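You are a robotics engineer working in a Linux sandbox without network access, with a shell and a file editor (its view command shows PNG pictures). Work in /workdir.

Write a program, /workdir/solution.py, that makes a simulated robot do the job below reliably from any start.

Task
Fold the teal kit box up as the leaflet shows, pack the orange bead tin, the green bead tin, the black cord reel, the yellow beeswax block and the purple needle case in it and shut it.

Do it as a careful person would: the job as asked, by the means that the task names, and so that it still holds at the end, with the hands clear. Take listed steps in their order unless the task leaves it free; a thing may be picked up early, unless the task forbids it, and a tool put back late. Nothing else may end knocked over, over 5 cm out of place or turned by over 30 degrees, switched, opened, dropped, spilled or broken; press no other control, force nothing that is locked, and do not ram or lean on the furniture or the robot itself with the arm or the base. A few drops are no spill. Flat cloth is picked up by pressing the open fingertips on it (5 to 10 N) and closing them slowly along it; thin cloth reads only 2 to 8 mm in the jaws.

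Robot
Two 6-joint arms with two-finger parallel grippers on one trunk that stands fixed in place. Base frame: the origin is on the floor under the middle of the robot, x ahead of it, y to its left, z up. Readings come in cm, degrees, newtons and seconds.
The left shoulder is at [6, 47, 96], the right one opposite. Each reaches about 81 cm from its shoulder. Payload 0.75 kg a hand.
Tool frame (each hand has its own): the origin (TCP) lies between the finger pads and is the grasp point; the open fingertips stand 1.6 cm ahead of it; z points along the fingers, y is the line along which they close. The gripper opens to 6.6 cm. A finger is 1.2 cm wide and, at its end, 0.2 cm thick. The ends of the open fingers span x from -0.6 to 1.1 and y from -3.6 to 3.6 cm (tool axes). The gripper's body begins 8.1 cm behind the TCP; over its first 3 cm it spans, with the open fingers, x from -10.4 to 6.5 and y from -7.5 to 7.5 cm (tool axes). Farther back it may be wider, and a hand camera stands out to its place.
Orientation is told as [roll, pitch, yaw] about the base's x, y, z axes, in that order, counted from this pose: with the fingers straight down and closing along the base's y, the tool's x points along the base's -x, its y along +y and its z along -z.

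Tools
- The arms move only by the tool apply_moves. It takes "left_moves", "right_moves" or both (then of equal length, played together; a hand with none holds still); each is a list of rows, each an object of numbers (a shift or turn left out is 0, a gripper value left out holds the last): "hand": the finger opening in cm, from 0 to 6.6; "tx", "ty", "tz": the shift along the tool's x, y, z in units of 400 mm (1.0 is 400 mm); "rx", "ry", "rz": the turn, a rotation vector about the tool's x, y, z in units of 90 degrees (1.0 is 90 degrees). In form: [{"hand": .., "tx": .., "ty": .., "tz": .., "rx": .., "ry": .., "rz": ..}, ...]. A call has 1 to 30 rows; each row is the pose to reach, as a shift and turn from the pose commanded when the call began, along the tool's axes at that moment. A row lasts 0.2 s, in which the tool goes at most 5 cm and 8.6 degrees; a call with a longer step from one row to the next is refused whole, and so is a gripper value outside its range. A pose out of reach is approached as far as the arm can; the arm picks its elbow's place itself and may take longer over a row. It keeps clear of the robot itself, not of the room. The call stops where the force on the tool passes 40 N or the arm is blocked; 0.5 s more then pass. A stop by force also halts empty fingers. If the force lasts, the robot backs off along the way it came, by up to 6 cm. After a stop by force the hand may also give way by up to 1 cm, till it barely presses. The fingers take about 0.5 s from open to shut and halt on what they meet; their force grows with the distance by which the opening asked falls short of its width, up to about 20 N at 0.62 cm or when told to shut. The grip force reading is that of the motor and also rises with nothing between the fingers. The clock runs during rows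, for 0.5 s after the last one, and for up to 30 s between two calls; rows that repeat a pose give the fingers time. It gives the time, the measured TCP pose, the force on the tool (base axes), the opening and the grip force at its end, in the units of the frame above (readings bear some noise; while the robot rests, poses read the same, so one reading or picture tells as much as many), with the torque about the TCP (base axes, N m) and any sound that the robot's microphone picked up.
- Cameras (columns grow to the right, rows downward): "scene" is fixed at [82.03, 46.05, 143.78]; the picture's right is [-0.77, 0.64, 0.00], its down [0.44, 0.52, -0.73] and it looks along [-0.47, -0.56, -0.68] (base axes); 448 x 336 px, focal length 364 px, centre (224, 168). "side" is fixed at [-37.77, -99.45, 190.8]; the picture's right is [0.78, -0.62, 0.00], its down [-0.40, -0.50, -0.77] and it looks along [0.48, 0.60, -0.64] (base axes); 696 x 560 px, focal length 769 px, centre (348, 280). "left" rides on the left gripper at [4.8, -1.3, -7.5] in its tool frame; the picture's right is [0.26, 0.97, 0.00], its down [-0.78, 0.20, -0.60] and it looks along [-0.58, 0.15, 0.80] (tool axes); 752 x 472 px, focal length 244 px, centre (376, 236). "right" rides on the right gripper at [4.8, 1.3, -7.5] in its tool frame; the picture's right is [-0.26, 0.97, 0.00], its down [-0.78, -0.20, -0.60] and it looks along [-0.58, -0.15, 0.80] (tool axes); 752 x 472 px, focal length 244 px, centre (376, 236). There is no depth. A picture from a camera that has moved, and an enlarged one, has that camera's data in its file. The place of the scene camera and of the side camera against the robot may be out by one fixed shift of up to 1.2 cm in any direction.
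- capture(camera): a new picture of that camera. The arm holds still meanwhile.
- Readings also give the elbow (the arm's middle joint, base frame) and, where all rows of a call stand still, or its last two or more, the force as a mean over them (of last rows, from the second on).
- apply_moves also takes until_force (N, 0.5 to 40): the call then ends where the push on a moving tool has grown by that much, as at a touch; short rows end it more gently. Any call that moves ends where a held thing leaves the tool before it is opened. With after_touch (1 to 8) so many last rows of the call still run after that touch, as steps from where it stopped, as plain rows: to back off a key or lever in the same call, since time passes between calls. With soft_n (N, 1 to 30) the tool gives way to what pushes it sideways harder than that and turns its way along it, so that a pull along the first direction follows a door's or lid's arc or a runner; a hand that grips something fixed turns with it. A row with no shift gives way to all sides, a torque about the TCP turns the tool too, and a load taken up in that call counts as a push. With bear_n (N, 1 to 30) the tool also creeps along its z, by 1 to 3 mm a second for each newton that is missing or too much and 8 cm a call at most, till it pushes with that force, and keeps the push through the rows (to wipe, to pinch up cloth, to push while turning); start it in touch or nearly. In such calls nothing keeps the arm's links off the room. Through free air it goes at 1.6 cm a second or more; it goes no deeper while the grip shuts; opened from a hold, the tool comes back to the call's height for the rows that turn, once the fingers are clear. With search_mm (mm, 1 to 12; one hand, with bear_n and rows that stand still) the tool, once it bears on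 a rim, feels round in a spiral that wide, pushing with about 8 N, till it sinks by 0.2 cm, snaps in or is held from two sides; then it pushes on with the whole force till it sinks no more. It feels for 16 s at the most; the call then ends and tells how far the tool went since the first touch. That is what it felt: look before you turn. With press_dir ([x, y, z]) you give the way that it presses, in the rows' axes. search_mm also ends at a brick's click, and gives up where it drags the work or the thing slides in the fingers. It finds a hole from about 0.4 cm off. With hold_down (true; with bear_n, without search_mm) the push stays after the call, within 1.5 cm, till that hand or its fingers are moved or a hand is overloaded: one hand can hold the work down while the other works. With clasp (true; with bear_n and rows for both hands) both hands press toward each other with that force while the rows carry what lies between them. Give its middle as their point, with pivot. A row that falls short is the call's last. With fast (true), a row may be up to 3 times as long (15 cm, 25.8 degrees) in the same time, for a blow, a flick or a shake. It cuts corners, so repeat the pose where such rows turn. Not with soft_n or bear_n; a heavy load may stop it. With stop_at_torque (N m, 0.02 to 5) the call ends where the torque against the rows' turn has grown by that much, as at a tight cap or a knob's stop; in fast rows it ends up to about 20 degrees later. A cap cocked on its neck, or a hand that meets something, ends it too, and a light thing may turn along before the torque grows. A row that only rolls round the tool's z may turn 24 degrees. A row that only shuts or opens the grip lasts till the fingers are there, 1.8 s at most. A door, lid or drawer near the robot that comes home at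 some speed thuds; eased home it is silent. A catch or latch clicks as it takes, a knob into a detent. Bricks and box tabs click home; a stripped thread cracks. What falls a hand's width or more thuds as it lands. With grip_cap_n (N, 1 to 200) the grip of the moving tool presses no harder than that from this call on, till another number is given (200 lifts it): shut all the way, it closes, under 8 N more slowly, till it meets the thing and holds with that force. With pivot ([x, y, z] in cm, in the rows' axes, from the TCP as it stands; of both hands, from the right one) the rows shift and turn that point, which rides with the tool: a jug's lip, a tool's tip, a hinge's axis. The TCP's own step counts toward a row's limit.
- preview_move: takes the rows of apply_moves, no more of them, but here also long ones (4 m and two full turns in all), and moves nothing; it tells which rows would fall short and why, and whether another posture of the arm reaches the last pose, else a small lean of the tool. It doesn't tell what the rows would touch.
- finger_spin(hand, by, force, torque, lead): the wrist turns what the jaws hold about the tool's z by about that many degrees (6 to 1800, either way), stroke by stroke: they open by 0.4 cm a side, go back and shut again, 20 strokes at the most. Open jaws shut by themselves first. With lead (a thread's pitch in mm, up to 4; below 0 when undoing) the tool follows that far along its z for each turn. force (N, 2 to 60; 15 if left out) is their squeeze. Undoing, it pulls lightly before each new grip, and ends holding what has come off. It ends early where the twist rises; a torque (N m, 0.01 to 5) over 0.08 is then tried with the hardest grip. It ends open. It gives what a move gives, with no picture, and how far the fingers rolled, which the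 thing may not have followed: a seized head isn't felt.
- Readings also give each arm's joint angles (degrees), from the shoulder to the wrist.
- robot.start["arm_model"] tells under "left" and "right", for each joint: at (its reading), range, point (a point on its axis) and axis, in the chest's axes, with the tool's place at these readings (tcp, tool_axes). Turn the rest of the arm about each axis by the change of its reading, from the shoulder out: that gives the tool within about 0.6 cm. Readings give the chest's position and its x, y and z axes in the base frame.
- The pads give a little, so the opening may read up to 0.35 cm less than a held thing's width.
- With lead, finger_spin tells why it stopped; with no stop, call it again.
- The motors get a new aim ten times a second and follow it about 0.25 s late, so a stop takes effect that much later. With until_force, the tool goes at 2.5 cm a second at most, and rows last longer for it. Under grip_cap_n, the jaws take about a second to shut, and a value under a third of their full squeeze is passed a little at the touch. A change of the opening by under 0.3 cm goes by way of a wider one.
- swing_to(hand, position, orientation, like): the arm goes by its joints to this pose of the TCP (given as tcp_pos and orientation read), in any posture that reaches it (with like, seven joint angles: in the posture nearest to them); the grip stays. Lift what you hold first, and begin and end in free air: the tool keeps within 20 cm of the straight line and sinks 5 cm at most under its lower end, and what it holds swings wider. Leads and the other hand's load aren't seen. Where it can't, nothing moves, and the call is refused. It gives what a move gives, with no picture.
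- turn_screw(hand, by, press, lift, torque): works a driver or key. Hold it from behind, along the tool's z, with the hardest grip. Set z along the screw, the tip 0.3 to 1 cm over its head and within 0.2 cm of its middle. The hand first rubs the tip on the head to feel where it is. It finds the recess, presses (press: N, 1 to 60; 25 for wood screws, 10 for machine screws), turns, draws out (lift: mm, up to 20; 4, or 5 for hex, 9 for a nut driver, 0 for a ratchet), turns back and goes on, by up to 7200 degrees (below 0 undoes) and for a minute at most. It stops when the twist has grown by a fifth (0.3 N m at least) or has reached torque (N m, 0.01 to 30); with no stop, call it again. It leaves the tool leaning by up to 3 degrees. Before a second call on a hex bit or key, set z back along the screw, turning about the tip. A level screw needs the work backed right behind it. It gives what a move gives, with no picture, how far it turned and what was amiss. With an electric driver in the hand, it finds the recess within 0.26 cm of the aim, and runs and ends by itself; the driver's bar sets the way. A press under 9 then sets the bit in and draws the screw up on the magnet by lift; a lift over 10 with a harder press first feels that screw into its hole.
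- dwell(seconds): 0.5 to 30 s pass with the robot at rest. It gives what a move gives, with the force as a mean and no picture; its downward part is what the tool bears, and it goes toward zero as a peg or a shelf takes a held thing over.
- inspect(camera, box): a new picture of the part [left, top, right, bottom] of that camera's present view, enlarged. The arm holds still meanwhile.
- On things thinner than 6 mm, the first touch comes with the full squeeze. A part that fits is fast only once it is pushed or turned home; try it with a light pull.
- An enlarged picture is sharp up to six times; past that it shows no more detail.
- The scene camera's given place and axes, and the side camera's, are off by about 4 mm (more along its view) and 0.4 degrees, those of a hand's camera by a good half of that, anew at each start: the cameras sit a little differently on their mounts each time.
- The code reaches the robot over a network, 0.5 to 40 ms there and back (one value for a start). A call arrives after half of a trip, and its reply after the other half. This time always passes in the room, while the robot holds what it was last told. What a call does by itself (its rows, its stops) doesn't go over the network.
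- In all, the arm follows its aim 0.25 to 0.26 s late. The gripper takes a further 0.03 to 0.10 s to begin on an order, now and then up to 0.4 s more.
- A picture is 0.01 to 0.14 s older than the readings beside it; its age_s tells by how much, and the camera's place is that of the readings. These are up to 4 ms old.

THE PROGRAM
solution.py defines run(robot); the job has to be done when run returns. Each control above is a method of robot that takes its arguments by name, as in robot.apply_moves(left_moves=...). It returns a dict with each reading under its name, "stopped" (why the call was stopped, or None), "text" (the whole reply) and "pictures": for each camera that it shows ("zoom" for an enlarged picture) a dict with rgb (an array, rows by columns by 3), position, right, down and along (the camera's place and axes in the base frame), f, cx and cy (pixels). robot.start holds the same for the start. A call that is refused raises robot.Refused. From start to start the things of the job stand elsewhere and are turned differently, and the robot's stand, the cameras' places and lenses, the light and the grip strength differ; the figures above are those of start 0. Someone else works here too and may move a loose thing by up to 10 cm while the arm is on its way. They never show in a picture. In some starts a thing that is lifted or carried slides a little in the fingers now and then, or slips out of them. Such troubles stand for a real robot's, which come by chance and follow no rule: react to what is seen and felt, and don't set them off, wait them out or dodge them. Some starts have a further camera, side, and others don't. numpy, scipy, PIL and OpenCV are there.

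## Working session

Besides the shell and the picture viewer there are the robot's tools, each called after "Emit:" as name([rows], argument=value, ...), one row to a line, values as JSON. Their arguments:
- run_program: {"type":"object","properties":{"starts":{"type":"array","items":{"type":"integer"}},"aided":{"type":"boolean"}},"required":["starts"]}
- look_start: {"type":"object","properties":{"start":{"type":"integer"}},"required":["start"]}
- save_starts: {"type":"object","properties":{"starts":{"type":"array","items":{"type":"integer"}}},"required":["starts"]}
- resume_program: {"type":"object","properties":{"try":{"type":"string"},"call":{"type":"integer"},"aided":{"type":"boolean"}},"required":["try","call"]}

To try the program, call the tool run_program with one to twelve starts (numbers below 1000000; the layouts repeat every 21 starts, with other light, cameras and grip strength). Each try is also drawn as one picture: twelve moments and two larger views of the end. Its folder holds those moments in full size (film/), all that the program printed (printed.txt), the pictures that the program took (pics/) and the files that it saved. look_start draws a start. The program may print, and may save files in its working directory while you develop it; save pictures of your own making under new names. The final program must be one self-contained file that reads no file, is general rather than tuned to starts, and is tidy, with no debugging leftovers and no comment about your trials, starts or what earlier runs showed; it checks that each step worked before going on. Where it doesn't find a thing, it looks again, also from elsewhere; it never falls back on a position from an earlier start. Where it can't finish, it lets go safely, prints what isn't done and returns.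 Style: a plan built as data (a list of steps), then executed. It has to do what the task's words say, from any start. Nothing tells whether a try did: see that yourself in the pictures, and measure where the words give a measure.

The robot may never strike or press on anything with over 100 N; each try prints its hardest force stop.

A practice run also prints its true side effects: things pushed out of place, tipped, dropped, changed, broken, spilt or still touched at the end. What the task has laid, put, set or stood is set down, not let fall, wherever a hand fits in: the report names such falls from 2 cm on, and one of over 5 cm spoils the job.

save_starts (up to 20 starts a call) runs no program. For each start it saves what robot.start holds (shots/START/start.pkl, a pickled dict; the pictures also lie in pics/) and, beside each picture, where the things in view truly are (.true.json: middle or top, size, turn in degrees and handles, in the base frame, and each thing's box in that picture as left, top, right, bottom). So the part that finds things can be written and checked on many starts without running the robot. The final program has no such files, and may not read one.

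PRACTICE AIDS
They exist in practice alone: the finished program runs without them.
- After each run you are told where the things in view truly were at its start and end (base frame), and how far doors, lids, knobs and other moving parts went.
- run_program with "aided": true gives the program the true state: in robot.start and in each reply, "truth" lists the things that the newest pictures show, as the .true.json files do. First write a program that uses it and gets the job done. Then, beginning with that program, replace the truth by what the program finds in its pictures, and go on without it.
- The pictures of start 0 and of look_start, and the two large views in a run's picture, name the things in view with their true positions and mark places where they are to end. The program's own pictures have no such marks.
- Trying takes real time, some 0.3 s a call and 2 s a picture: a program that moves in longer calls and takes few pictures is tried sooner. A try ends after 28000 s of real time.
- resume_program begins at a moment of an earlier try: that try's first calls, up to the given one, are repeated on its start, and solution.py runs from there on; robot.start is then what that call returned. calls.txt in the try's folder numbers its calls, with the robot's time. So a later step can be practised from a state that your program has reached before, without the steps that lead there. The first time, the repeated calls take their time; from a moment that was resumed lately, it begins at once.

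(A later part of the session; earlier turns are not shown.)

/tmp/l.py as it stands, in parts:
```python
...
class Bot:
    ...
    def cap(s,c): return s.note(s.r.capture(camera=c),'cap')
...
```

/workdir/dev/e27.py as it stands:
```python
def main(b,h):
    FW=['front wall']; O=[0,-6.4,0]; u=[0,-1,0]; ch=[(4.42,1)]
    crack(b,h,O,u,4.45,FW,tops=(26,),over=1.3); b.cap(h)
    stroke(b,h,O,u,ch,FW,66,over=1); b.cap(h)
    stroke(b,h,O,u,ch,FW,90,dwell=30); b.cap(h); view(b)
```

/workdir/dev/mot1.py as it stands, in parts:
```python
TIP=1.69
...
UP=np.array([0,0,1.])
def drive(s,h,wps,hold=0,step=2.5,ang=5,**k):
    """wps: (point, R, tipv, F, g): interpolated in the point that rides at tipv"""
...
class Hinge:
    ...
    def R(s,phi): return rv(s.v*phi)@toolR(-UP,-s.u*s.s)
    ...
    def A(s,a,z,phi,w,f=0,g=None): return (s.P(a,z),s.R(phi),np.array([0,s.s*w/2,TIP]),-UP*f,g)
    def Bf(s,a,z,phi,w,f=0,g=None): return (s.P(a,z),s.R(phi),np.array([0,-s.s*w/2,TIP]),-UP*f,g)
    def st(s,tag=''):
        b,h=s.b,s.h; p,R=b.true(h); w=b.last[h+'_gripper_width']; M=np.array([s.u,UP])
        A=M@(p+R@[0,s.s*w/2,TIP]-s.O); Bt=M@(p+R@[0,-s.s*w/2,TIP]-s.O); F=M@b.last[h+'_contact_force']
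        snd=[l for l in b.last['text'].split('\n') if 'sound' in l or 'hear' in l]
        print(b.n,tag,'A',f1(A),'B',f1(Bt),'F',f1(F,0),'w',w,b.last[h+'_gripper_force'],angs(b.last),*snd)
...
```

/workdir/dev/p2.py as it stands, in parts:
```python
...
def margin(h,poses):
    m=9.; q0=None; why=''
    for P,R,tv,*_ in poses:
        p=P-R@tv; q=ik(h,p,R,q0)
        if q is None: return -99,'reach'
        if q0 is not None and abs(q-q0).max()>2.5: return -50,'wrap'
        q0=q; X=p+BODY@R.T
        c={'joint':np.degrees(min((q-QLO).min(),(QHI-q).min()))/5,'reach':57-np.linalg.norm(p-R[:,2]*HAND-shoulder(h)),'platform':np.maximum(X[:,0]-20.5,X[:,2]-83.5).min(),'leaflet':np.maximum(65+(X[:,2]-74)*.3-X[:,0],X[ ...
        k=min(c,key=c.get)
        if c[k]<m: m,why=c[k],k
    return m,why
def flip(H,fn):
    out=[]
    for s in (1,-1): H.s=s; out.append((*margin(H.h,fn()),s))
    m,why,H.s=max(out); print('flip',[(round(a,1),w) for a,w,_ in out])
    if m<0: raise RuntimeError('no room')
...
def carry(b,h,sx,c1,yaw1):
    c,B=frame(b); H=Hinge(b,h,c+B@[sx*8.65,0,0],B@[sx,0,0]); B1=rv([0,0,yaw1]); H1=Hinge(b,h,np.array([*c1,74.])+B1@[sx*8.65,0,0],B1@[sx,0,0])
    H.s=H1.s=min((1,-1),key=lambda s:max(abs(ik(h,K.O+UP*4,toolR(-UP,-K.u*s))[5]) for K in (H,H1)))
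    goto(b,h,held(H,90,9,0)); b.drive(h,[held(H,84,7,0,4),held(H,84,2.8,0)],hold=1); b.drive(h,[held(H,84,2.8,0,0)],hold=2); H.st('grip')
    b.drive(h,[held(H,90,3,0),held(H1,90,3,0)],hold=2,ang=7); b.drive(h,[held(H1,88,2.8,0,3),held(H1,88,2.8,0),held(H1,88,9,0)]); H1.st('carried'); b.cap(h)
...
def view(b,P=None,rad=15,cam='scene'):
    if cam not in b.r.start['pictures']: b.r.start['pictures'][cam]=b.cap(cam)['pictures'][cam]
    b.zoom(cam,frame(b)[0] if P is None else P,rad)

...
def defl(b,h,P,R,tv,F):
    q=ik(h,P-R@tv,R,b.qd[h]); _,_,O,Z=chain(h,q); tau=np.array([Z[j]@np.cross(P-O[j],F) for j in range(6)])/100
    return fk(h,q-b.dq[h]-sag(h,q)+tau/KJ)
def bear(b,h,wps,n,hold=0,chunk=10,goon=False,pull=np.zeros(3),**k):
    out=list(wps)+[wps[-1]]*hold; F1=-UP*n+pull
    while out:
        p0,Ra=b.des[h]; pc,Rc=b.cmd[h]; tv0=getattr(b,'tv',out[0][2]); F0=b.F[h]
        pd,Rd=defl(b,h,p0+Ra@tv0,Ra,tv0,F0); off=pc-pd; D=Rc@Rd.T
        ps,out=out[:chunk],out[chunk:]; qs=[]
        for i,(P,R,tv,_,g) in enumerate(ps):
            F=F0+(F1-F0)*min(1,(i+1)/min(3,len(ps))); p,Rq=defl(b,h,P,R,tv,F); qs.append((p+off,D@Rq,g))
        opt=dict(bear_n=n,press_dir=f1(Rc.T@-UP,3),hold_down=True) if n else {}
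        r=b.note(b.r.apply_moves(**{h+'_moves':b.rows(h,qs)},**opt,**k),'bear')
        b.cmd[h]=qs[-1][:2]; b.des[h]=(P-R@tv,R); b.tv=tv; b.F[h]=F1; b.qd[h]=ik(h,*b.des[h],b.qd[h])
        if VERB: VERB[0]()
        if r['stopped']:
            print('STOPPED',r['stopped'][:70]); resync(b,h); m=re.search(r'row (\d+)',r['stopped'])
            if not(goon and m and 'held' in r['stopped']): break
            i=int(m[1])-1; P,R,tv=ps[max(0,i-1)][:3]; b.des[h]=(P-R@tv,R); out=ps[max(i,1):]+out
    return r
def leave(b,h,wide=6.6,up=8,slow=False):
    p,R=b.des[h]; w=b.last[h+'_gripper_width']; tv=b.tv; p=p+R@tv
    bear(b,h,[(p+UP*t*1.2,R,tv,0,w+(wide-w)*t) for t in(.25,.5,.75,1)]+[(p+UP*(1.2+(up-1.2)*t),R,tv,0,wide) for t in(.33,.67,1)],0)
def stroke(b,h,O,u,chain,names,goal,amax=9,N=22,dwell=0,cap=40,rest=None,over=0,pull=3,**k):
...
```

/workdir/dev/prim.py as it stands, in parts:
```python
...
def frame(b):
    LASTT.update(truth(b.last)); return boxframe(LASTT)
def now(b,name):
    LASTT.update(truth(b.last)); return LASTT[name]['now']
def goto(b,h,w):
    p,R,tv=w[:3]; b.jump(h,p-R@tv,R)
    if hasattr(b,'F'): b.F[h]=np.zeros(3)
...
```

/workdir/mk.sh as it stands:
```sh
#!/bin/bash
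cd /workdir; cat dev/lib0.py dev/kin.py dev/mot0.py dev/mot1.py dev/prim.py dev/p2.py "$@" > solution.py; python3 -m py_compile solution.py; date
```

Emit:
resume_program(try="034_start9", call=237, aided=true)

```text
start 9: the program crashed; ended at 552 s after 30 calls; force stops 10, the hardest at 51 N; side effects: none; picture: runs/035_start9/film.png
truly, at the start (base frame, cm): teal kit box middle [37.9, 7.4, 74.1], turned -82.0 degrees; orange bead tin middle [39.0, -19.6, 75.0], turned 92.0 degrees; teal kit box inside top [38.1, 7.4, 74.3], turned -82.0 degrees; green bead tin middle [28.4, -14.0, 75.0], turned 93.0 degrees; black cord reel middle [47.0, -20.6, 75.1], turned -157.0 degrees; yellow beeswax block middle [52.5, -11.2, 74.9], turned -32.0 degrees; purple needle case middle [38.1, -11.8, 74.8], turned -72.0 degrees; teal kit box front wall middle [29.4, 6.2, 74.1], turned to -0.0 degrees (shut 90.0, open 0.0); teal kit box wall top middle [27.0, 5.8, 74.1], turned to -0.0 degrees (shut 90.0, open 0.0); teal kit box right side middle [39.4, -3.4, 74.1], turned to 0.0 degrees (shut 90.0, open 0.0); teal kit box inner wall middle [24.5, 5.5, 74.1], turned to 0.0 degrees (shut 90.0, open 0.0); teal kit box right front ear middle [30.7, -4.5, 74.1], turned to -0.0 degrees (shut 90.0, open 0.0); teal kit box back wall middle [46.4, 8.5, 74.1], turned to -0.0 degrees (shut 90.0, open 0.0); teal kit box left side middle [36.4, 18.1, 74.1], turned to 0.0 degrees (shut 90.0, open 0.0); teal kit box left front ear middle [27.7, 16.8, 74.1], turned to -0.0 degrees (shut 90.0, open 0.0); teal kit box right back ear middle [47.8, -2.2, 74.1], turned to 0.0 degrees (shut 90.0, open 0.0)
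truly, at the end (base frame, cm): teal kit box middle [47.2, 19.8, 74.2], turned -134.0 degrees; orange bead tin middle [39.0, -19.6, 75.0], turned 92.0 degrees; teal kit box inside top [47.3, 19.7, 74.3], turned -134.0 degrees; green bead tin middle [28.4, -14.0, 75.0], turned 93.0 degrees; black cord reel middle [47.0, -20.6, 75.1], turned -157.0 degrees; yellow beeswax block middle [52.5, -11.2, 74.9], turned -32.0 degrees; purple needle case middle [37.1, -14.1, 74.8], turned -39.0 degrees; teal kit box inner wall middle [39.0, 27.7, 76.9], turned to 7.2 degrees (shut 90.0, open 0.0); teal kit box left front ear middle [46.7, 29.0, 76.6], turned to 74.5 degrees (shut 90.0, open 0.0); teal kit box right front ear middle [38.0, 19.7, 76.8], turned to 80.0 degrees (shut 90.0, open 0.0); teal kit box wall top middle [39.4, 27.3, 74.5], turned to 70.0 degrees (shut 90.0, open 0.0); teal kit box front wall middle [41.0, 25.8, 74.2], turned to 0.8 degrees (shut 90.0, open 0.0); teal kit box left side middle [53.4, 26.1, 76.3], turned to 83.2 degrees (shut 90.0, open 0.0); teal kit box right side middle [40.8, 13.3, 76.3], turned to 78.7 degrees (shut 90.0, open 0.0); teal kit box left back ear middle [56.6, 19.8, 76.6], turned to 74.6 degrees (shut 90.0, open 0.0); teal kit box right back ear middle [47.3, 10.1, 76.7], turned to 71.7 degrees (shut 90.0, open 0.0)
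truly, parts that move: teal kit box front wall turns from 90 (shut) to 0 (open) degrees: -0 at the start, -0.1 to 7.4 on the way, 0.8 at the end; teal kit box wall top turns from 90 (shut) to 0 (open) degrees: -0 at the start, -0 to 117.9 on the way, 70 at the end; teal kit box right side turns from 90 (shut) to 0 (open) degrees: 0 at the start, 0 to 78.8 on the way, 78.7 at the end; teal kit box inner wall turns from 90 (shut) to 0 (open) degrees: 0 at the start, 0 to 18.5 on the way, 7.2 at the end; teal kit box right front ear turns from 90 (shut) to 0 (open) degrees: -0 at the start, -0 to 83.2 on the way, 80 at the end; teal kit box back wall turns from 90 (shut) to 0 (open) degrees: -0 at the start, -0 to -0 on the way, -0 at the end; teal kit box left side turns from 90 (shut) to 0 (open) degrees: 0 at the start, 0 to 83.5 on the way, 83.2 at the end; teal kit box left front ear turns from 90 (shut) to 0 (open) degrees: -0 at the start, -0 to 83 on the way, 74.5 at the end
t hand): the force on the tool passed its limit a
12 tight A [-2.32, 0.34] B [2.81, 0.14] F [2.0, 3.0] w 5.13 1.1 LS83 RS79 LF75 RF80 LB75 RB72 FW1 WT82 IW7 | [46.5, 20.8, 74.1] y-132.0 t0
STOPPED stopped in row 3 (left hand): the force on the tool passed its limit a
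13 tight A [-2.17, 0.35] B [2.6, 0.17] F [2.0, 2.0] w 4.77 2.4 LS83 RS79 LF75 RF80 LB75 RB72 FW1 WT84 IW7 | [46.6, 20.7, 74.1] y-133.0 t0
STOPPED stopped in row 3 (left hand): the force on the tool passed its limit a
front wall 5(w4.77 g1)
15 up A [-2.52, 7.49] B [4.08, 7.66] F [1.0, -4.0] w 6.6 0.1 LS83 RS79 LF75 RF80 LB75 RB72 FW1 WT70 IW7 | [46.8, 20.5, 74.1] y-133.0 t0
flip [(np.float64(0.9), 'reach'), (np.float64(0.9), 'reach')]
STOPPED stopped in row 4 (left hand): the force on the tool passed its limit a
20 down a=-1.9 A [-2.0, 0.34] B [4.56, 0.13] F [3.0, 4.0] w 6.57 0.0 LS83 RS79 LF75 RF80 LB75 RB72 WT72 IW7 | [46.8, 20.4, 74.1] y-133.0 t0
STOPPED stopped in row 4 (left hand): the force on the tool passed its limit a
STOPPED stopped in row 4 (left hand): the force on the tool passed its limit a
STOPPED stopped in row 5 (left hand): the force on the tool passed its limit a
1(a-2.09 w6.12/6.20 g0) 3(a-2.25 w6.30/6.20 g0) 3(a-2.33 w6.30/6.20 g0) 5(a-2.36 w6.09/6.20 g0) 5(a-2.34 w5.85/5.89 g0) 5(a-2.23 w5.49/5.58 g0) 3(a-2.09 w5.16/5.27 g0)
27 end A [-2.09, 0.5] B [1.91, 3.77] F [4.0, 25.0] w 5.16 0.0 LS83 RS79 LF74 RF80 LB75 RB72 FW3 WT108 IW11 | [47.2, 19.9, 74.1] y-135.0 t0
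29 up A [-1.23, 9.78] B [5.18, 11.23] F [-0.0, -3.0] w 6.57 0.0 LS83 RS79 LF74 RF80 LB75 RB72 FW1 WT70 IW7 | [47.2, 19.8, 74.2] y-134.0 t0
flip [(np.float64(-0.3), 'reach'), (np.float64(-0.3), 'reach')]
Traceback (most recent call last):
  File "solution.py", line 344, in run
    try: main(b,'left')
         ~~~~^^^^^^^^^^
  File "solution.py", line 473, in main
    stroke(b,h,O,u,ch,FW,90,dwell=30); b.cap(h); view(b)
    ~~~~~~^^^^^^^^^^^^^^^^^^^^^^^^^^^
  File "solution.py", line 455, in stroke
    flip(H,lambda:[H.A(a,9,f0,w),H.A(a,0,f0,w)]+[H.A(a,.3,*p) for p in path[::4]])
    ~~~~^^^^^^^^^^^^^^^^^^^^^^^^^^^^^^^^^^^^^^^^^^^^^^^^^^^^^^^^^^^^^^^^^^^^^^^^^^
  File "solution.py", line 244, in flip
    if m<0: raise RuntimeError('no room')
            ^^^^^^^^^^^^^^^^^^^^^^^^^^^^^
RuntimeError: no room
```

```bash
cd /workdir && python3 - <<'E'
s=open('dev/p2.py').read()
s=s.replace("def bear(b,h,wps,n,hold=0,chunk=10,goon=False,pull=np.zeros(3),**k):","""def defl2(b,h,P,R,tv,F,F1):
    p,Q=defl(b,h,P,R,tv,F); p1,Q1=defl(b,h,P,R,tv,F1)
    return p+UP*((p1+Q1@tv)[2]-(p+Q@tv)[2]),Q
def bear(b,h,wps,n,hold=0,chunk=10,goon=False,pull=np.zeros(3),**k):""")
s=s.replace("pd,Rd=defl(b,h,p0+Ra@tv0,Ra,tv0,F0)","pd,Rd=defl2(b,h,p0+Ra@tv0,Ra,tv0,F0,F1)").replace("p,Rq=defl(b,h,P,R,tv,F);","p,Rq=defl2(b,h,P,R,tv,F,F1);")
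s=s.replace("[(p+UP*t*1.2,R,tv,0,w+(wide-w)*t) for t in(.25,.5,.75,1)]+[(p+UP*(1.2+(up-1.2)*t)","[(p+UP*t*2,R,tv,0,w+(wide-w)*t) for t in(.25,.5,.75,1)]+[(p+UP*(2+(up-2)*t)")
s=s.replace("'reach':57-","'reach':59-")
open('dev/p2.py','w').write(s)
E
./mk.sh dev/e27.py
```

```text
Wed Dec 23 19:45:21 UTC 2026
```

Emit:
resume_program(try="034_start9", call=237, aided=true)

```text
start 9: the program ran to its end; ended at 606 s after 47 calls; force stops 1, the hardest at 47 N; side effects: none; picture: runs/036_start9/film.png
truly, at the start (base frame, cm): teal kit box middle [37.9, 7.4, 74.1], turned -82.0 degrees; orange bead tin middle [39.0, -19.6, 75.0], turned 92.0 degrees; teal kit box inside top [38.1, 7.4, 74.3], turned -82.0 degrees; green bead tin middle [28.4, -14.0, 75.0], turned 93.0 degrees; black cord reel middle [47.0, -20.6, 75.1], turned -157.0 degrees; yellow beeswax block middle [52.5, -11.2, 74.9], turned -32.0 degrees; purple needle case middle [38.1, -11.8, 74.8], turned -72.0 degrees; teal kit box front wall middle [29.4, 6.2, 74.1], turned to -0.0 degrees (shut 90.0, open 0.0); teal kit box wall top middle [27.0, 5.8, 74.1], turned to -0.0 degrees (shut 90.0, open 0.0); teal kit box right side middle [39.4, -3.4, 74.1], turned to 0.0 degrees (shut 90.0, open 0.0); teal kit box inner wall middle [24.5, 5.5, 74.1], turned to 0.0 degrees (shut 90.0, open 0.0); teal kit box right front ear middle [30.7, -4.5, 74.1], turned to -0.0 degrees (shut 90.0, open 0.0); teal kit box back wall middle [46.4, 8.5, 74.1], turned to -0.0 degrees (shut 90.0, open 0.0); teal kit box left side middle [36.4, 18.1, 74.1], turned to 0.0 degrees (shut 90.0, open 0.0); teal kit box left front ear middle [27.7, 16.8, 74.1], turned to -0.0 degrees (shut 90.0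, open 0.0); teal kit box right back ear middle [47.8, -2.2, 74.1], turned to 0.0 degrees (shut 90.0, open 0.0)
truly, at the end (base frame, cm): teal kit box middle [46.0, 21.2, 74.1], turned -131.0 degrees; orange bead tin middle [39.0, -19.6, 75.0], turned 92.0 degrees; teal kit box inside top [46.2, 21.1, 74.3], turned -131.0 degrees; green bead tin middle [28.4, -14.0, 75.0], turned 93.0 degrees; black cord reel middle [47.0, -20.6, 75.1], turned -157.0 degrees; yellow beeswax block middle [52.5, -11.2, 74.9], turned -32.0 degrees; purple needle case middle [37.1, -14.1, 74.8], turned -39.0 degrees; teal kit box inner wall middle [40.1, 26.4, 80.0], turned to 6.3 degrees (shut 90.0, open 0.0); teal kit box wall top middle [39.3, 27.1, 77.9], turned to 59.1 degrees (shut 90.0, open 0.0); teal kit box front wall middle [40.2, 26.3, 75.8], turned to 51.6 degrees (shut 90.0, open 0.0); teal kit box right front ear middle [36.9, 20.6, 76.8], turned to 80.3 degrees (shut 90.0, open 0.0); teal kit box left front ear middle [45.3, 30.5, 76.8], turned to 77.6 degrees (shut 90.0, open 0.0); teal kit box right side middle [40.1, 14.4, 76.3], turned to 79.1 degrees (shut 90.0, open 0.0); teal kit box left side middle [52.0, 28.1, 76.3], turned to 77.7 degrees (shut 90.0, open 0.0); teal kit box left back ear middle [55.6, 21.9, 76.7], turned to 74.6 degrees (shut 90.0, open 0.0); teal kit box right back ear middle [46.7, 11.6, 76.7], turned to 71.6 degrees (shut 90.0, open 0.0)
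truly, parts that move: teal kit box front wall turns from 90 (shut) to 0 (open) degrees: -0 at the start, -0 to 89.9 on the way, 51.6 at the end; teal kit box wall top turns from 90 (shut) to 0 (open) degrees: -0 at the start, -0 to 91.2 on the way, 59.1 at the end; teal kit box right side turns from 90 (shut) to 0 (open) degrees: 0 at the start, 0 to 79.1 on the way, 79.1 at the end; teal kit box inner wall turns from 90 (shut) to 0 (open) degrees: 0 at the start, 0 to 7.8 on the way, 6.3 at the end; teal kit box right front ear turns from 90 (shut) to 0 (open) degrees: -0 at the start, -0 to 103.2 on the way, 80.3 at the end; teal kit box back wall turns from 90 (shut) to 0 (open) degrees: -0 at the start, -0 to -0 on the way, -0 at the end; teal kit box left side turns from 90 (shut) to 0 (open) degrees: 0 at the start, 0 to 83.3 on the way, 77.7 at the end; teal kit box left front ear turns from 90 (shut) to 0 (open) degrees: -0 at the start, -0 to 105.4 on the way, 77.6 at the end
flip [(np.float64(2.1), 'mat'), (np.float64(1.5), 'mat')]
7 slid A [-2.55, 0.54] B [3.73, 0.07] F [7.0, 4.0] w 6.3 0.8 LS83 RS79 LF75 RF80 LB75 RB72 FW1 WT70 IW7 | [46.0, 21.4, 74.1] y-131.0 t0
10 tight A [-2.51, 0.31] B [3.55, 0.13] F [4.0, 34.0] w 6.06 3.5 LS83 RS79 LF75 RF80 LB75 RB72 FW1 WT77 IW7 | [46.0, 21.3, 74.1] y-131.0 t0
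11 tight A [-2.52, 0.32] B [3.39, 0.14] F [6.0, 31.0] w 5.91 9.7 LS83 RS79 LF75 RF80 LB75 RB72 WT88 IW7 | [46.0, 21.3, 74.1] y-131.0 t0
12 tight A [-2.22, 0.34] B [3.38, 0.22] F [5.0, 31.0] w 5.61 11.8 LS83 RS79 LF75 RF80 LB75 RB72 FW1 WT91 IW7 | [46.0, 21.3, 74.1] y-131.0 t0
front wall 15(w5.55 g9) 29(w5.43 g6) 37(w5.34 g2)
STOPPED stopped in row 1 (left hand): the force on the tool passed its limit a
16 up A [-2.18, 0.46] B [3.02, 3.2] F [-6.0, 3.0] w 5.88 0.1 LS82 RS79 LF75 RF80 LB75 RB72 FW16 WT85 IW8 | [46.0, 21.4, 74.1] y-131.0 t0
flip [(np.float64(3.2), 'mat'), (np.float64(1.7), 'mat')]
21 down a=-2.0 A [-2.16, 0.33] B [4.43, 0.09] F [-5.0, 24.0] w 6.6 0.1 LS82 RS79 LF75 RF80 LB75 RB72 FW15 WT70 IW7 | [46.1, 21.2, 74.1] y-131.0 t0
20(a-2.09 w6.09/6.12 g0) 30(a-2.06 w5.94/5.81 g5) 40(a-2.09 w5.76/5.50 g7) 50(a-2.06 w5.55/5.50 g0) 59(a-1.87 w5.16/5.19 g0) 62(a-1.75 w4.95/4.88 g3)
27 end A [-1.75, 0.45] B [2.35, 3.23] F [6.0, 25.0] w 4.95 3.0 LS77 RS78 LF81 RF82 LB75 RB72 FW62 WT70 IW7 | [46.0, 21.2, 74.1] y-131.0 t0
29 up A [-1.52, 7.26] B [4.88, 8.74] F [0.0, -4.0] w 6.57 0.1 LS77 RS78 LF75 RF80 LB75 RB72 FW28 WT70 IW7 | [46.2, 21.1, 74.2] y-131.0 t0
flip [(np.float64(1.7), 'joint'), (np.float64(1.7), 'mat')]
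34 down a=-2.3 A [-2.13, 0.36] B [4.47, 0.17] F [-6.0, 22.0] w 6.6 1.8 LS77 RS78 LF75 RF80 LB75 RB72 FW28 WT70 IW7 | [46.1, 21.1, 74.1] y-131.0 t0
34(a-1.84 w5.67/5.69 g0) 48(a-1.81 w5.25/5.27 g0) 59(a-1.85 w4.95/4.96 g0) 69(a-1.82 w4.68/4.65 g2) 78(a-1.78 w4.32/4.34 g1) 85(a-1.80 w4.20/4.34 g0) 90(a-1.75 w4.02/4.03 g0)
41 end A [-1.75, 0.46] B [1.41, 2.95] F [3.0, 24.0] w 4.02 0.1 LS77 RS79 LF105 RF103 LB75 RB72 FW90 WT59 IW6 | [45.9, 21.3, 74.1] y-131.0 t0
44 up A [-1.22, 7.01] B [5.19, 8.58] F [-1.0, -5.0] w 6.6 0.1 LS78 RS79 LF78 RF80 LB75 RB72 FW52 WT59 IW6 | [46.0, 21.2, 74.1] y-131.0 t0
```

```bash
cd /workdir && cat >> dev/p2.py <<'E'
def wallpt(a1,a2,a3,r,off=.14):
    t=np.radians(np.cumsum([a1,a2,a3])); D=np.c_[np.cos(t),np.sin(t)]
    return np.array([0,.14])+np.array([4.3,.65,r])@D+off*np.array([D[2,1],-D[2,0]])
def rollover(b,h,top=140,r=2.7,F=8,drag=1.):
    c,B=frame(b); H=Hinge(b,h,c+B@[0,-6.4,0],B@[0,-1,0]); A0=np.array([now(b,n) for n in('front wall','wall top','inner wall')]); th=A0.sum()
    A1=A0+(top-th)*np.array([.35,.55,.1]); A2=A0+(174-th)*np.array([.42,.5,.08]); f=th-90; Z=np.array([0,0,TIP])
    mid=lambda A,r,g=None,F=0:(H.P(*wallpt(*A,r,0)),H.R(A.sum()-90),Z,-UP*F,g)
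    flip(H,lambda:[mid(A0,9),mid(A0,r),mid(A1,r),H.A(0,1.5,0,1)])
    goto(b,h,mid(A0,9)); b.drive(h,[mid(A0,7,3.5),mid(A0,r)],hold=1); b.drive(h,[mid(A0,r,0)],hold=2); H.st('grip')
    b.drive(h,[mid(A1,r,F=2)],hold=1); H.st('turned'); P=wallpt(*A1,r); P2=wallpt(*A2,r)-[drag*.6,0]; f=top-90
    b.drive(h,[H.Bf(*P,f,.6,4,.6),H.Bf(*P,f-4,1.4,5,1.4),H.Bf(*(P*.8+P2*.2),f-12,2.4,5,2.4),H.Bf(*(P*.6+P2*.4),f-22,2.8,6,2.8)]); H.st('opened')
    b.drive(h,[H.Bf(*P2,3,2.8,F)],hold=1); H.st('level')
    b.drive(h,[H.Bf(*P2,3,w,F,w) for w in(2.1,1.4,.7,0)],hold=1); H.st('shut')
    b.drive(h,[H.A(*P2,5,w,F,w) for w in np.arange(.6,4.9,.6)],hold=1); H.st('swapped')
    for a3,w in((20,4.2),(35,3.5),(50,2.9),(65,2.1),(80,1.3)):
        P=wallpt(90,90,a3,r)-[drag,0]; b.drive(h,[H.A(*P,0,w,F*np.cos(np.radians(a3))+2,w)],hold=1,step=.5); H.st('down%d'%a3)
    b.drive(h,[H.A(*(wallpt(90,90,90,r)-[drag,0]),0,.9,2,0)],hold=3); H.st('squeeze'); print(b.last['text'][-300:])
    b.drive(h,[H.A(*(wallpt(90,90,90,r)-[drag,0]),0,.9,0,4)],hold=1); b.drive(h,[H.A(-1.8,10,0,.9)]); H.st('up')
E
cat > dev/e28.py <<'E'
def main(b,h):
    carry(b,h,-1,(42,24),-131)
    rollover(b,h); b.cap(h); view(b)
E
./mk.sh dev/e28.py; tail -1 runs/036_start9/calls.txt
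```

```text
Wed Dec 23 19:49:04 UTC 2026
284 605.5 s inspect
```

Emit:
resume_program(try="036_start9", call=282, aided=true)

```text
start 9: the program ran to its end; ended at 638 s after 27 calls; force stops 1, the hardest at 47 N; side effects: none; picture: runs/037_start9/film.png
truly, at the start (base frame, cm): teal kit box middle [37.9, 7.4, 74.1], turned -82.0 degrees; orange bead tin middle [39.0, -19.6, 75.0], turned 92.0 degrees; teal kit box inside top [38.1, 7.4, 74.3], turned -82.0 degrees; green bead tin middle [28.4, -14.0, 75.0], turned 93.0 degrees; black cord reel middle [47.0, -20.6, 75.1], turned -157.0 degrees; yellow beeswax block middle [52.5, -11.2, 74.9], turned -32.0 degrees; purple needle case middle [38.1, -11.8, 74.8], turned -72.0 degrees; teal kit box front wall middle [29.4, 6.2, 74.1], turned to -0.0 degrees (shut 90.0, open 0.0); teal kit box wall top middle [27.0, 5.8, 74.1], turned to -0.0 degrees (shut 90.0, open 0.0); teal kit box right side middle [39.4, -3.4, 74.1], turned to 0.0 degrees (shut 90.0, open 0.0); teal kit box inner wall middle [24.5, 5.5, 74.1], turned to 0.0 degrees (shut 90.0, open 0.0); teal kit box right front ear middle [30.7, -4.5, 74.1], turned to -0.0 degrees (shut 90.0, open 0.0); teal kit box back wall middle [46.4, 8.5, 74.1], turned to -0.0 degrees (shut 90.0, open 0.0); teal kit box left side middle [36.4, 18.1, 74.1], turned to 0.0 degrees (shut 90.0, open 0.0); teal kit box left front ear middle [27.7, 16.8, 74.1], turned to -0.0 degrees (shut 90.0, open 0.0); teal kit box right back ear middle [47.8, -2.2, 74.1], turned to 0.0 degrees (shut 90.0, open 0.0)
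truly, at the end (base frame, cm): teal kit box middle [44.8, 21.8, 74.2], turned -131.0 degrees; orange bead tin middle [39.0, -19.6, 75.0], turned 92.0 degrees; teal kit box inside top [44.9, 21.7, 74.3], turned -131.0 degrees; green bead tin middle [28.4, -14.0, 75.0], turned 93.0 degrees; black cord reel middle [47.0, -20.6, 75.1], turned -157.0 degrees; yellow beeswax block middle [52.5, -11.2, 74.9], turned -32.0 degrees; purple needle case middle [37.1, -14.1, 74.8], turned -39.0 degrees; teal kit box inner wall middle [38.3, 27.5, 80.3], turned to 4.8 degrees (shut 90.0, open 0.0); teal kit box wall top middle [38.0, 27.8, 77.9], turned to 43.5 degrees (shut 90.0, open 0.0); teal kit box front wall middle [39.0, 26.9, 75.9], turned to 51.6 degrees (shut 90.0, open 0.0); teal kit box right front ear middle [35.7, 21.3, 76.7], turned to 80.4 degrees (shut 90.0, open 0.0); teal kit box left front ear middle [44.1, 31.1, 76.8], turned to 77.1 degrees (shut 90.0, open 0.0); teal kit box right side middle [38.8, 15.0, 76.3], turned to 80.0 degrees (shut 90.0, open 0.0); teal kit box left side middle [50.8, 28.7, 76.3], turned to 76.9 degrees (shut 90.0, open 0.0); teal kit box left back ear middle [54.4, 22.5, 76.8], turned to 74.5 degrees (shut 90.0, open 0.0); teal kit box right back ear middle [45.5, 12.2, 76.7], turned to 71.5 degrees (shut 90.0, open 0.0)
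truly, parts that move: teal kit box front wall turns from 90 (shut) to 0 (open) degrees: -0 at the start, -0 to 89.9 on the way, 51.6 at the end; teal kit box wall top turns from 90 (shut) to 0 (open) degrees: -0 at the start, -0 to 101.5 on the way, 43.5 at the end; teal kit box right side turns from 90 (shut) to 0 (open) degrees: 0 at the start, 0 to 89 on the way, 80 at the end; teal kit box inner wall turns from 90 (shut) to 0 (open) degrees: 0 at the start, 0 to 9.5 on the way, 4.8 at the end; teal kit box right front ear turns from 90 (shut) to 0 (open) degrees: -0 at the start, -0 to 103.2 on the way, 80.4 at the end; teal kit box back wall turns from 90 (shut) to 0 (open) degrees: -0 at the start, -0.4 to 0.1 on the way, -0.2 at the end; teal kit box left side turns from 90 (shut) to 0 (open) degrees: 0 at the start, 0 to 90.1 on the way, 76.9 at the end; teal kit box left front ear turns from 90 (shut) to 0 (open) degrees: -0 at the start, -0 to 105.4 on the way, 77.1 at the end
 LS83 LF82 RF80 LB75 FW50 WT59 IW6 | [42.1, 23.9, 74.2] y-131.0 t0
flip [(np.float64(1.4), 'mat'), (np.float64(2.8), 'joint')]
11 grip A [1.32, 6.29] B [1.48, 6.37] F [-1.0, 2.0] w 0.18 33.0 LS83 RS79 LF81 RF80 LB75 RB72 FW49 WT60 IW6 | [42.1, 23.9, 74.2] y-131.0 t0
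12 turned A [-0.05, 5.68] B [0.07, 5.82] F [9.0, 3.0] w 0.18 32.9 LS82 RS79 LF81 RF80 LB75 RB72 FW52 WT80 IW8 | [42.3, 23.9, 74.2] y-131.0 t0
13 opened A [-3.04, 3.3] B [-0.58, 4.73] F [-8.0, 5.0] w 2.85 2.3 LS88 RS87 LF92 RF97 LB75 RB72 FW61 WT98 IW9 | [42.3, 23.9, 74.2] y-131.0 t0
14 level A [-4.67, 4.31] B [-1.74, 4.58] F [4.0, 21.0] w 2.94 5.1 LS90 RS89 LF95 RF100 LB75 RB72 FW62 WT100 IW10 | [43.1, 23.3, 74.1] y-131.0 t0
15 shut A [-3.61, 4.77] B [-2.47, 4.83] F [-6.0, 16.0] w 1.14 33.1 LS90 RS89 LF90 RF95 LB75 RB72 FW59 WT102 IW9 | [43.4, 23.0, 74.7] y-131.0 t5
16 swapped A [-1.63, 2.98] B [3.12, 3.66] F [-8.0, -4.0] w 4.8 0.1 LS83 RS84 LF79 RF80 LB75 RB72 FW41 WT70 IW7 | [43.6, 22.8, 74.2] y-131.0 t0
17 down20 A [-3.27, 2.32] B [0.92, 2.48] F [-1.0, 2.0] w 4.2 0.2 LS83 RS84 LF78 RF80 LB75 RB72 FW41 WT70 IW7 | [44.0, 22.5, 74.2] y-131.0 t0
18 down35 A [-2.83, 1.65] B [0.68, 1.79] F [2.0, 3.0] w 3.51 0.0 LS83 RS84 LF78 RF80 LB75 RB72 FW42 WT70 IW7 | [44.3, 22.2, 74.2] y-131.0 t0
19 down50 A [-2.69, 1.41] B [0.21, 1.51] F [-1.0, 3.0] w 2.91 0.0 LS83 RS84 LF78 RF80 LB75 RB72 FW42 WT70 IW7 | [44.4, 22.2, 74.2] y-131.0 t0
STOPPED stopped in row 2 (left hand): the held thing left the tool; the commanded pose is now the measured one
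20 down65 A [-2.33, 1.34] B [-0.2, 1.39] F [-1.0, 0.0] w 2.13 0.2 LS81 RS83 LF77 RF80 LB74 RB72 FW42 WT66 IW6 | [44.7, 21.9, 74.2] y-131.0 t0
STOPPED stopped in row 3 (left hand): the held thing left the tool; the commanded pose is now the measured one
21 down80 A [-2.49, 2.05] B [-0.87, 2.06] F [3.0, 1.0] w 1.62 0.3 LS78 RS82 LF79 RF81 LB74 RB72 FW53 WT55 IW4 | [44.8, 21.9, 74.2] y-131.0 t0
22 squeeze A [-2.98, 2.78] B [-2.62, 2.77] F [-7.0, 11.0] w 0.36 32.5 LS77 RS80 LF86 RF86 LB74 RB72 FW77 WT20 IW1 | [44.8, 21.8, 74.2] y-131.0 t0
s: [-60.0, -36.5, 0.0, 118.6, -4.9, 95.3, -34.6]
right_elbow: [-0.5, -35.69, 123.71]
left joints allow a turn about the tool's z of: [250.0, -90.0]
chest position: [-0.02, -0.02, 96.01]
chest axes: [[1.0, 0.0, 0.0001], [0.0, 1.0, 0.0002], [-0.0001, -0.0002, 1.0]]
stops so far: 1, the hardest at 47 N
24 up A [-3.86, 10.68] B [0.19, 10.6] F [-0.0, -4.0] w 4.05 0.1 LS77 RS80 LF77 RF80 LB74 RB72 FW52 WT44 IW5 | [44.8, 21.8, 74.2] y-131.0 t0
```

```bash
cd /workdir && cat >> dev/p2.py <<'E'
def rollover(b,h,top=143,r=2.7,F=7,drag=1.5):
    c,B=frame(b); H=Hinge(b,h,c+B@[0,-6.4,0],B@[0,-1,0]); A0=np.array([now(b,n) for n in('front wall','wall top','inner wall')]); th=A0.sum()
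    A1=A0+(top-th)*np.array([.3,.6,.1]); A2=np.array([84,86,10]); Z=np.array([0,0,TIP])
    mid=lambda A,r,g=None,F=0:(H.P(*wallpt(*A,r,0)),H.R(A.sum()-90),Z,-UP*F,g)
    flip(H,lambda:[mid(A0,9),mid(A0,r),mid(A1,r),H.A(0,1.5,0,1)])
    goto(b,h,mid(A0,9)); b.drive(h,[mid(A0,7,3.5),mid(A0,r)],hold=1); b.drive(h,[mid(A0,r,0)],hold=2); H.st('grip')
    b.drive(h,[mid(A1,r,F=2)],hold=1); H.st('turned'); P=wallpt(*A1,r); P2=wallpt(*A2,r)-[drag,0]; f=top-90
    L=lambda t:P+(P2-P)*[t,t*t]
    b.drive(h,[H.Bf(*L(.1),f,.6,3,.6),H.Bf(*L(.2),f-4,1.4,4,1.4),H.Bf(*L(.35),f-12,2.4,4,2.4),H.Bf(*L(.5),f-22,2.8,5,2.8)]); H.st('opened')
    b.drive(h,[H.Bf(*L(.75),10,2.8,6)]); H.st('more')
    b.drive(h,[H.Bf(*P2,-12,2.8,F)],hold=1); H.st('level')
    b.drive(h,[H.Bf(*P2,-12,w,F,w) for w in(2.1,1.4,.7,0)],hold=1); H.st('shut')
    b.drive(h,[H.A(*P2,10,0,F)]+[H.A(*P2,10,w,F,w) for w in np.arange(.6,4.9,.6)],hold=1); H.st('swapped')
    for a3,w in((20,4.4),(35,3.7),(50,3.),(65,2.2),(80,1.3)):
        P=wallpt(90,90,a3,r)-[drag,0]; b.drive(h,[H.A(*P,0,w,F*np.cos(np.radians(a3))+2,w)],hold=1,step=.5); H.st('down%d'%a3)
    b.drive(h,[H.A(*(wallpt(90,90,90,r)-[drag,0]),0,.9,2,0)],hold=3); H.st('squeeze')
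    b.drive(h,[H.A(*(wallpt(90,90,90,r)-[drag,0]),0,.9,0,4)],hold=1); b.drive(h,[H.A(-1.8,10,0,.9)]); H.st('up')
E
cat > dev/e28.py <<'E'
def main(b,h):
    carry(b,h,-1,(41,25),-131)
    rollover(b,h); b.cap(h); view(b)
E
./mk.sh dev/e28.py; tail -1 runs/037_start9/calls.txt
```

```text
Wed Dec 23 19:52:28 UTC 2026
309 638.2 s inspect
```

Emit:
resume_program(try="037_start9", call=307, aided=true)

```text
start 9: the program ran to its end; ended at 673 s after 28 calls; force stops 0; side effects: none; picture: runs/038_start9/film.png
truly, at the start (base frame, cm): teal kit box middle [37.9, 7.4, 74.1], turned -82.0 degrees; orange bead tin middle [39.0, -19.6, 75.0], turned 92.0 degrees; teal kit box inside top [38.1, 7.4, 74.3], turned -82.0 degrees; green bead tin middle [28.4, -14.0, 75.0], turned 93.0 degrees; black cord reel middle [47.0, -20.6, 75.1], turned -157.0 degrees; yellow beeswax block middle [52.5, -11.2, 74.9], turned -32.0 degrees; purple needle case middle [38.1, -11.8, 74.8], turned -72.0 degrees; teal kit box front wall middle [29.4, 6.2, 74.1], turned to -0.0 degrees (shut 90.0, open 0.0); teal kit box wall top middle [27.0, 5.8, 74.1], turned to -0.0 degrees (shut 90.0, open 0.0); teal kit box right side middle [39.4, -3.4, 74.1], turned to 0.0 degrees (shut 90.0, open 0.0); teal kit box inner wall middle [24.5, 5.5, 74.1], turned to 0.0 degrees (shut 90.0, open 0.0); teal kit box right front ear middle [30.7, -4.5, 74.1], turned to -0.0 degrees (shut 90.0, open 0.0); teal kit box back wall middle [46.4, 8.5, 74.1], turned to -0.0 degrees (shut 90.0, open 0.0); teal kit box left side middle [36.4, 18.1, 74.1], turned to 0.0 degrees (shut 90.0, open 0.0); teal kit box left front ear middle [27.7, 16.8, 74.1], turned to -0.0 degrees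 (shut 90.0, open 0.0); teal kit box right back ear middle [47.8, -2.2, 74.1], turned to 0.0 degrees (shut 90.0, open 0.0)
truly, at the end (base frame, cm): teal kit box middle [38.0, 27.5, 74.1], turned -131.0 degrees; orange bead tin middle [39.0, -19.6, 75.0], turned 92.0 degrees; teal kit box inside top [38.1, 27.3, 74.3], turned -131.0 degrees; green bead tin middle [28.4, -14.0, 75.0], turned 93.0 degrees; black cord reel middle [47.0, -20.6, 75.1], turned -157.0 degrees; yellow beeswax block middle [52.5, -11.2, 74.9], turned -32.0 degrees; purple needle case middle [37.1, -14.1, 74.8], turned -39.0 degrees; teal kit box inner wall middle [32.4, 32.4, 79.8], turned to 20.9 degrees (shut 90.0, open 0.0); teal kit box wall top middle [31.2, 33.4, 77.9], turned to 57.9 degrees (shut 90.0, open 0.0); teal kit box front wall middle [32.1, 32.6, 75.8], turned to 51.6 degrees (shut 90.0, open 0.0); teal kit box left front ear middle [37.2, 36.4, 76.6], turned to 81.9 degrees (shut 90.0, open 0.0); teal kit box right front ear middle [29.0, 27.0, 76.6], turned to 82.0 degrees (shut 90.0, open 0.0); teal kit box left side middle [43.8, 34.1, 76.3], turned to 83.3 degrees (shut 90.0, open 0.0); teal kit box right side middle [32.1, 20.8, 76.3], turned to 83.4 degrees (shut 90.0, open 0.0); teal kit box left back ear middle [47.4, 28.0, 76.5], turned to 74.4 degrees (shut 90.0, open 0.0); teal kit box right back ear middle [38.8, 18.0, 76.5], turned to 71.3 degrees (shut 90.0, open 0.0)
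truly, parts that move: teal kit box front wall turns from 90 (shut) to 0 (open) degrees: -0 at the start, -0 to 87.9 on the way, 51.6 at the end; teal kit box wall top turns from 90 (shut) to 0 (open) degrees: -0 at the start, -0 to 101.5 on the way, 57.9 at the end; teal kit box right side turns from 90 (shut) to 0 (open) degrees: 0 at the start, 0 to 92.2 on the way, 83.4 at the end; teal kit box inner wall turns from 90 (shut) to 0 (open) degrees: 0 at the start, 0 to 43.1 on the way, 20.9 at the end; teal kit box right front ear turns from 90 (shut) to 0 (open) degrees: -0 at the start, -0 to 104.8 on the way, 82 at the end; teal kit box back wall turns from 90 (shut) to 0 (open) degrees: -0 at the start, -0.4 to 0.1 on the way, -0 at the end; teal kit box left side turns from 90 (shut) to 0 (open) degrees: 0 at the start, 0 to 90.6 on the way, 83.3 at the end; teal kit box left front ear turns from 90 (shut) to 0 (open) degrees: -0 at the start, -0 to 96.7 on the way, 81.9 at the end
5 grip A [-0.14, 2.97] B [0.04, 2.95] F [-1.0, 5.0] w 0.18 33.2 LS83 LF81 RF80 LB74 FW50 WT44 IW5 | [44.6, 21.5, 74.1] y-131.0 t0
7 carried A [-1.15, 9.23] B [1.82, 9.13] F [-0.0, -4.0] w 2.97 0.0 LS83 LF82 RF80 LB74 FW50 WT44 IW5 | [41.0, 25.1, 74.2] y-131.0 t0
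flip [(np.float64(1.0), 'mat'), (np.float64(2.6), 'joint')]
11 grip A [2.48, 6.49] B [2.66, 6.52] F [2.0, 3.0] w 0.18 33.4 LS83 RS80 LF81 RF80 LB74 RB72 FW49 WT46 IW5 | [40.8, 25.2, 74.2] y-131.0 t0
12 turned A [-0.47, 5.76] B [-0.36, 5.9] F [10.0, 3.0] w 0.18 33.0 LS82 RS80 LF82 RF81 LB74 RB72 FW57 WT77 IW9 | [41.2, 25.0, 74.2] y-131.0 t0
13 opened A [-4.45, 3.4] B [-2.1, 4.91] F [-9.0, 2.0] w 2.79 1.4 LS87 RS87 LF96 RF98 LB74 RB72 FW71 WT92 IW11 | [41.2, 24.9, 74.1] y-131.0 t0
14 more A [-5.35, 3.92] B [-2.57, 4.54] F [-3.0, 6.0] w 2.85 3.1 LS90 RS90 LF97 RF99 LB74 RB72 FW74 WT94 IW13 | [41.4, 24.8, 74.1] y-131.0 t0
15 level A [-6.69, 4.81] B [-3.95, 4.29] F [1.0, 15.0] w 2.79 1.0 LS91 RS92 LF89 RF105 LB74 RB72 FW80 WT92 IW18 | [42.0, 24.2, 74.1] y-131.0 t0
16 shut A [-4.63, 4.16] B [-4.63, 4.16] F [-9.0, 6.0] w 0.0 26.2 LS90 RS92 LF89 RF103 LB74 RB71 FW82 WT93 IW16 | [42.1, 24.1, 74.1] y-131.0 t0
17 swapped A [-3.95, 3.46] B [0.77, 4.44] F [-8.0, 2.0] w 4.83 0.0 LS90 RS90 LF89 RF89 LB74 RB71 FW77 WT94 IW13 | [38.5, 27.0, 74.2] y-131.0 t0
18 down20 A [-4.11, 2.71] B [0.3, 2.82] F [-3.0, 4.0] w 4.41 0.0 LS90 RS90 LF89 RF89 LB74 RB71 FW87 WT92 IW43 | [38.5, 27.0, 74.2] y-131.0 t0
19 down35 A [-3.7, 2.13] B [-0.01, 2.24] F [-0.0, 6.0] w 3.69 0.0 LS90 RS90 LF90 RF90 LB74 RB71 FW88 WT97 IW41 | [38.5, 27.0, 74.1] y-131.0 t0
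20 down50 A [-3.47, 1.76] B [-0.51, 1.82] F [-2.0, 3.0] w 2.97 0.0 LS90 RS90 LF90 RF90 LB74 FW88 WT97 IW40 | [38.5, 27.0, 74.1] y-131.0 t0
21 down65 A [-3.04, 1.52] B [-0.88, 1.54] F [-3.0, 3.0] w 2.16 0.0 LS90 RS90 LF89 RF89 LB74 FW87 WT93 IW33 | [38.1, 27.4, 74.1] y-131.0 t0
22 down80 A [-2.41, 1.28] B [-1.15, 1.3] F [-3.0, 1.0] w 1.26 0.1 LS90 RS90 LF89 RF89 LB74 FW85 WT87 IW33 | [38.0, 27.4, 74.1] y-131.0 t0
23 squeeze A [-1.51, 1.18] B [-1.51, 1.18] F [-3.0, 0.0] w 0.0 26.1 LS83 RS83 LF82 RF82 LB74 FW52 WT58 IW21 | [38.0, 27.5, 74.1] y-131.0 t0
25 up A [-3.48, 10.07] B [0.51, 10.05] F [-0.0, -5.0] w 3.99 0.1 LS83 RS83 LF82 RF82 LB74 RB71 FW52 WT58 IW21 | [38.0, 27.5, 74.1] y-131.0 t0
```

```bash
cd /workdir && python3 - <<'E'
s=open('dev/p2.py').read()
i=s.rindex('def rollover'); t=s[i:]
t=t.replace("r=2.7,F=7,drag=1.5","r=2.3,F=8,drag=1.5")
t=t.replace("b.drive(h,[H.A(*P2,10,0,F)]+[H.A(*P2,10,w,F,w) for w in np.arange(.6,4.9,.6)],hold=1); H.st('swapped')",
"b.drive(h,[H.A(*P2,30,0,F)]); H.st('rolled'); b.drive(h,[H.A(*P2,30,w,F,w) for w in np.arange(.4,5.3,.6)],hold=1); H.st('swapped')")
t=t.replace("((20,4.4),(35,3.7),(50,3.),(65,2.2),(80,1.3))","((20,4.6),(35,3.9),(50,3.1),(65,2.2),(80,1.3))").replace("b.drive(h,[H.A(*P,0,w,F*np.cos(np.radians(a3))+2,w)]","b.drive(h,[H.A(*P,10 if a3==20 else 0,w,F*np.cos(np.radians(a3))+1,w)]")
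open('dev/p2.py','w').write(s[:i]+t)
E
./mk.sh dev/e28.py
```

```text
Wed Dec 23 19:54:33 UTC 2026
```

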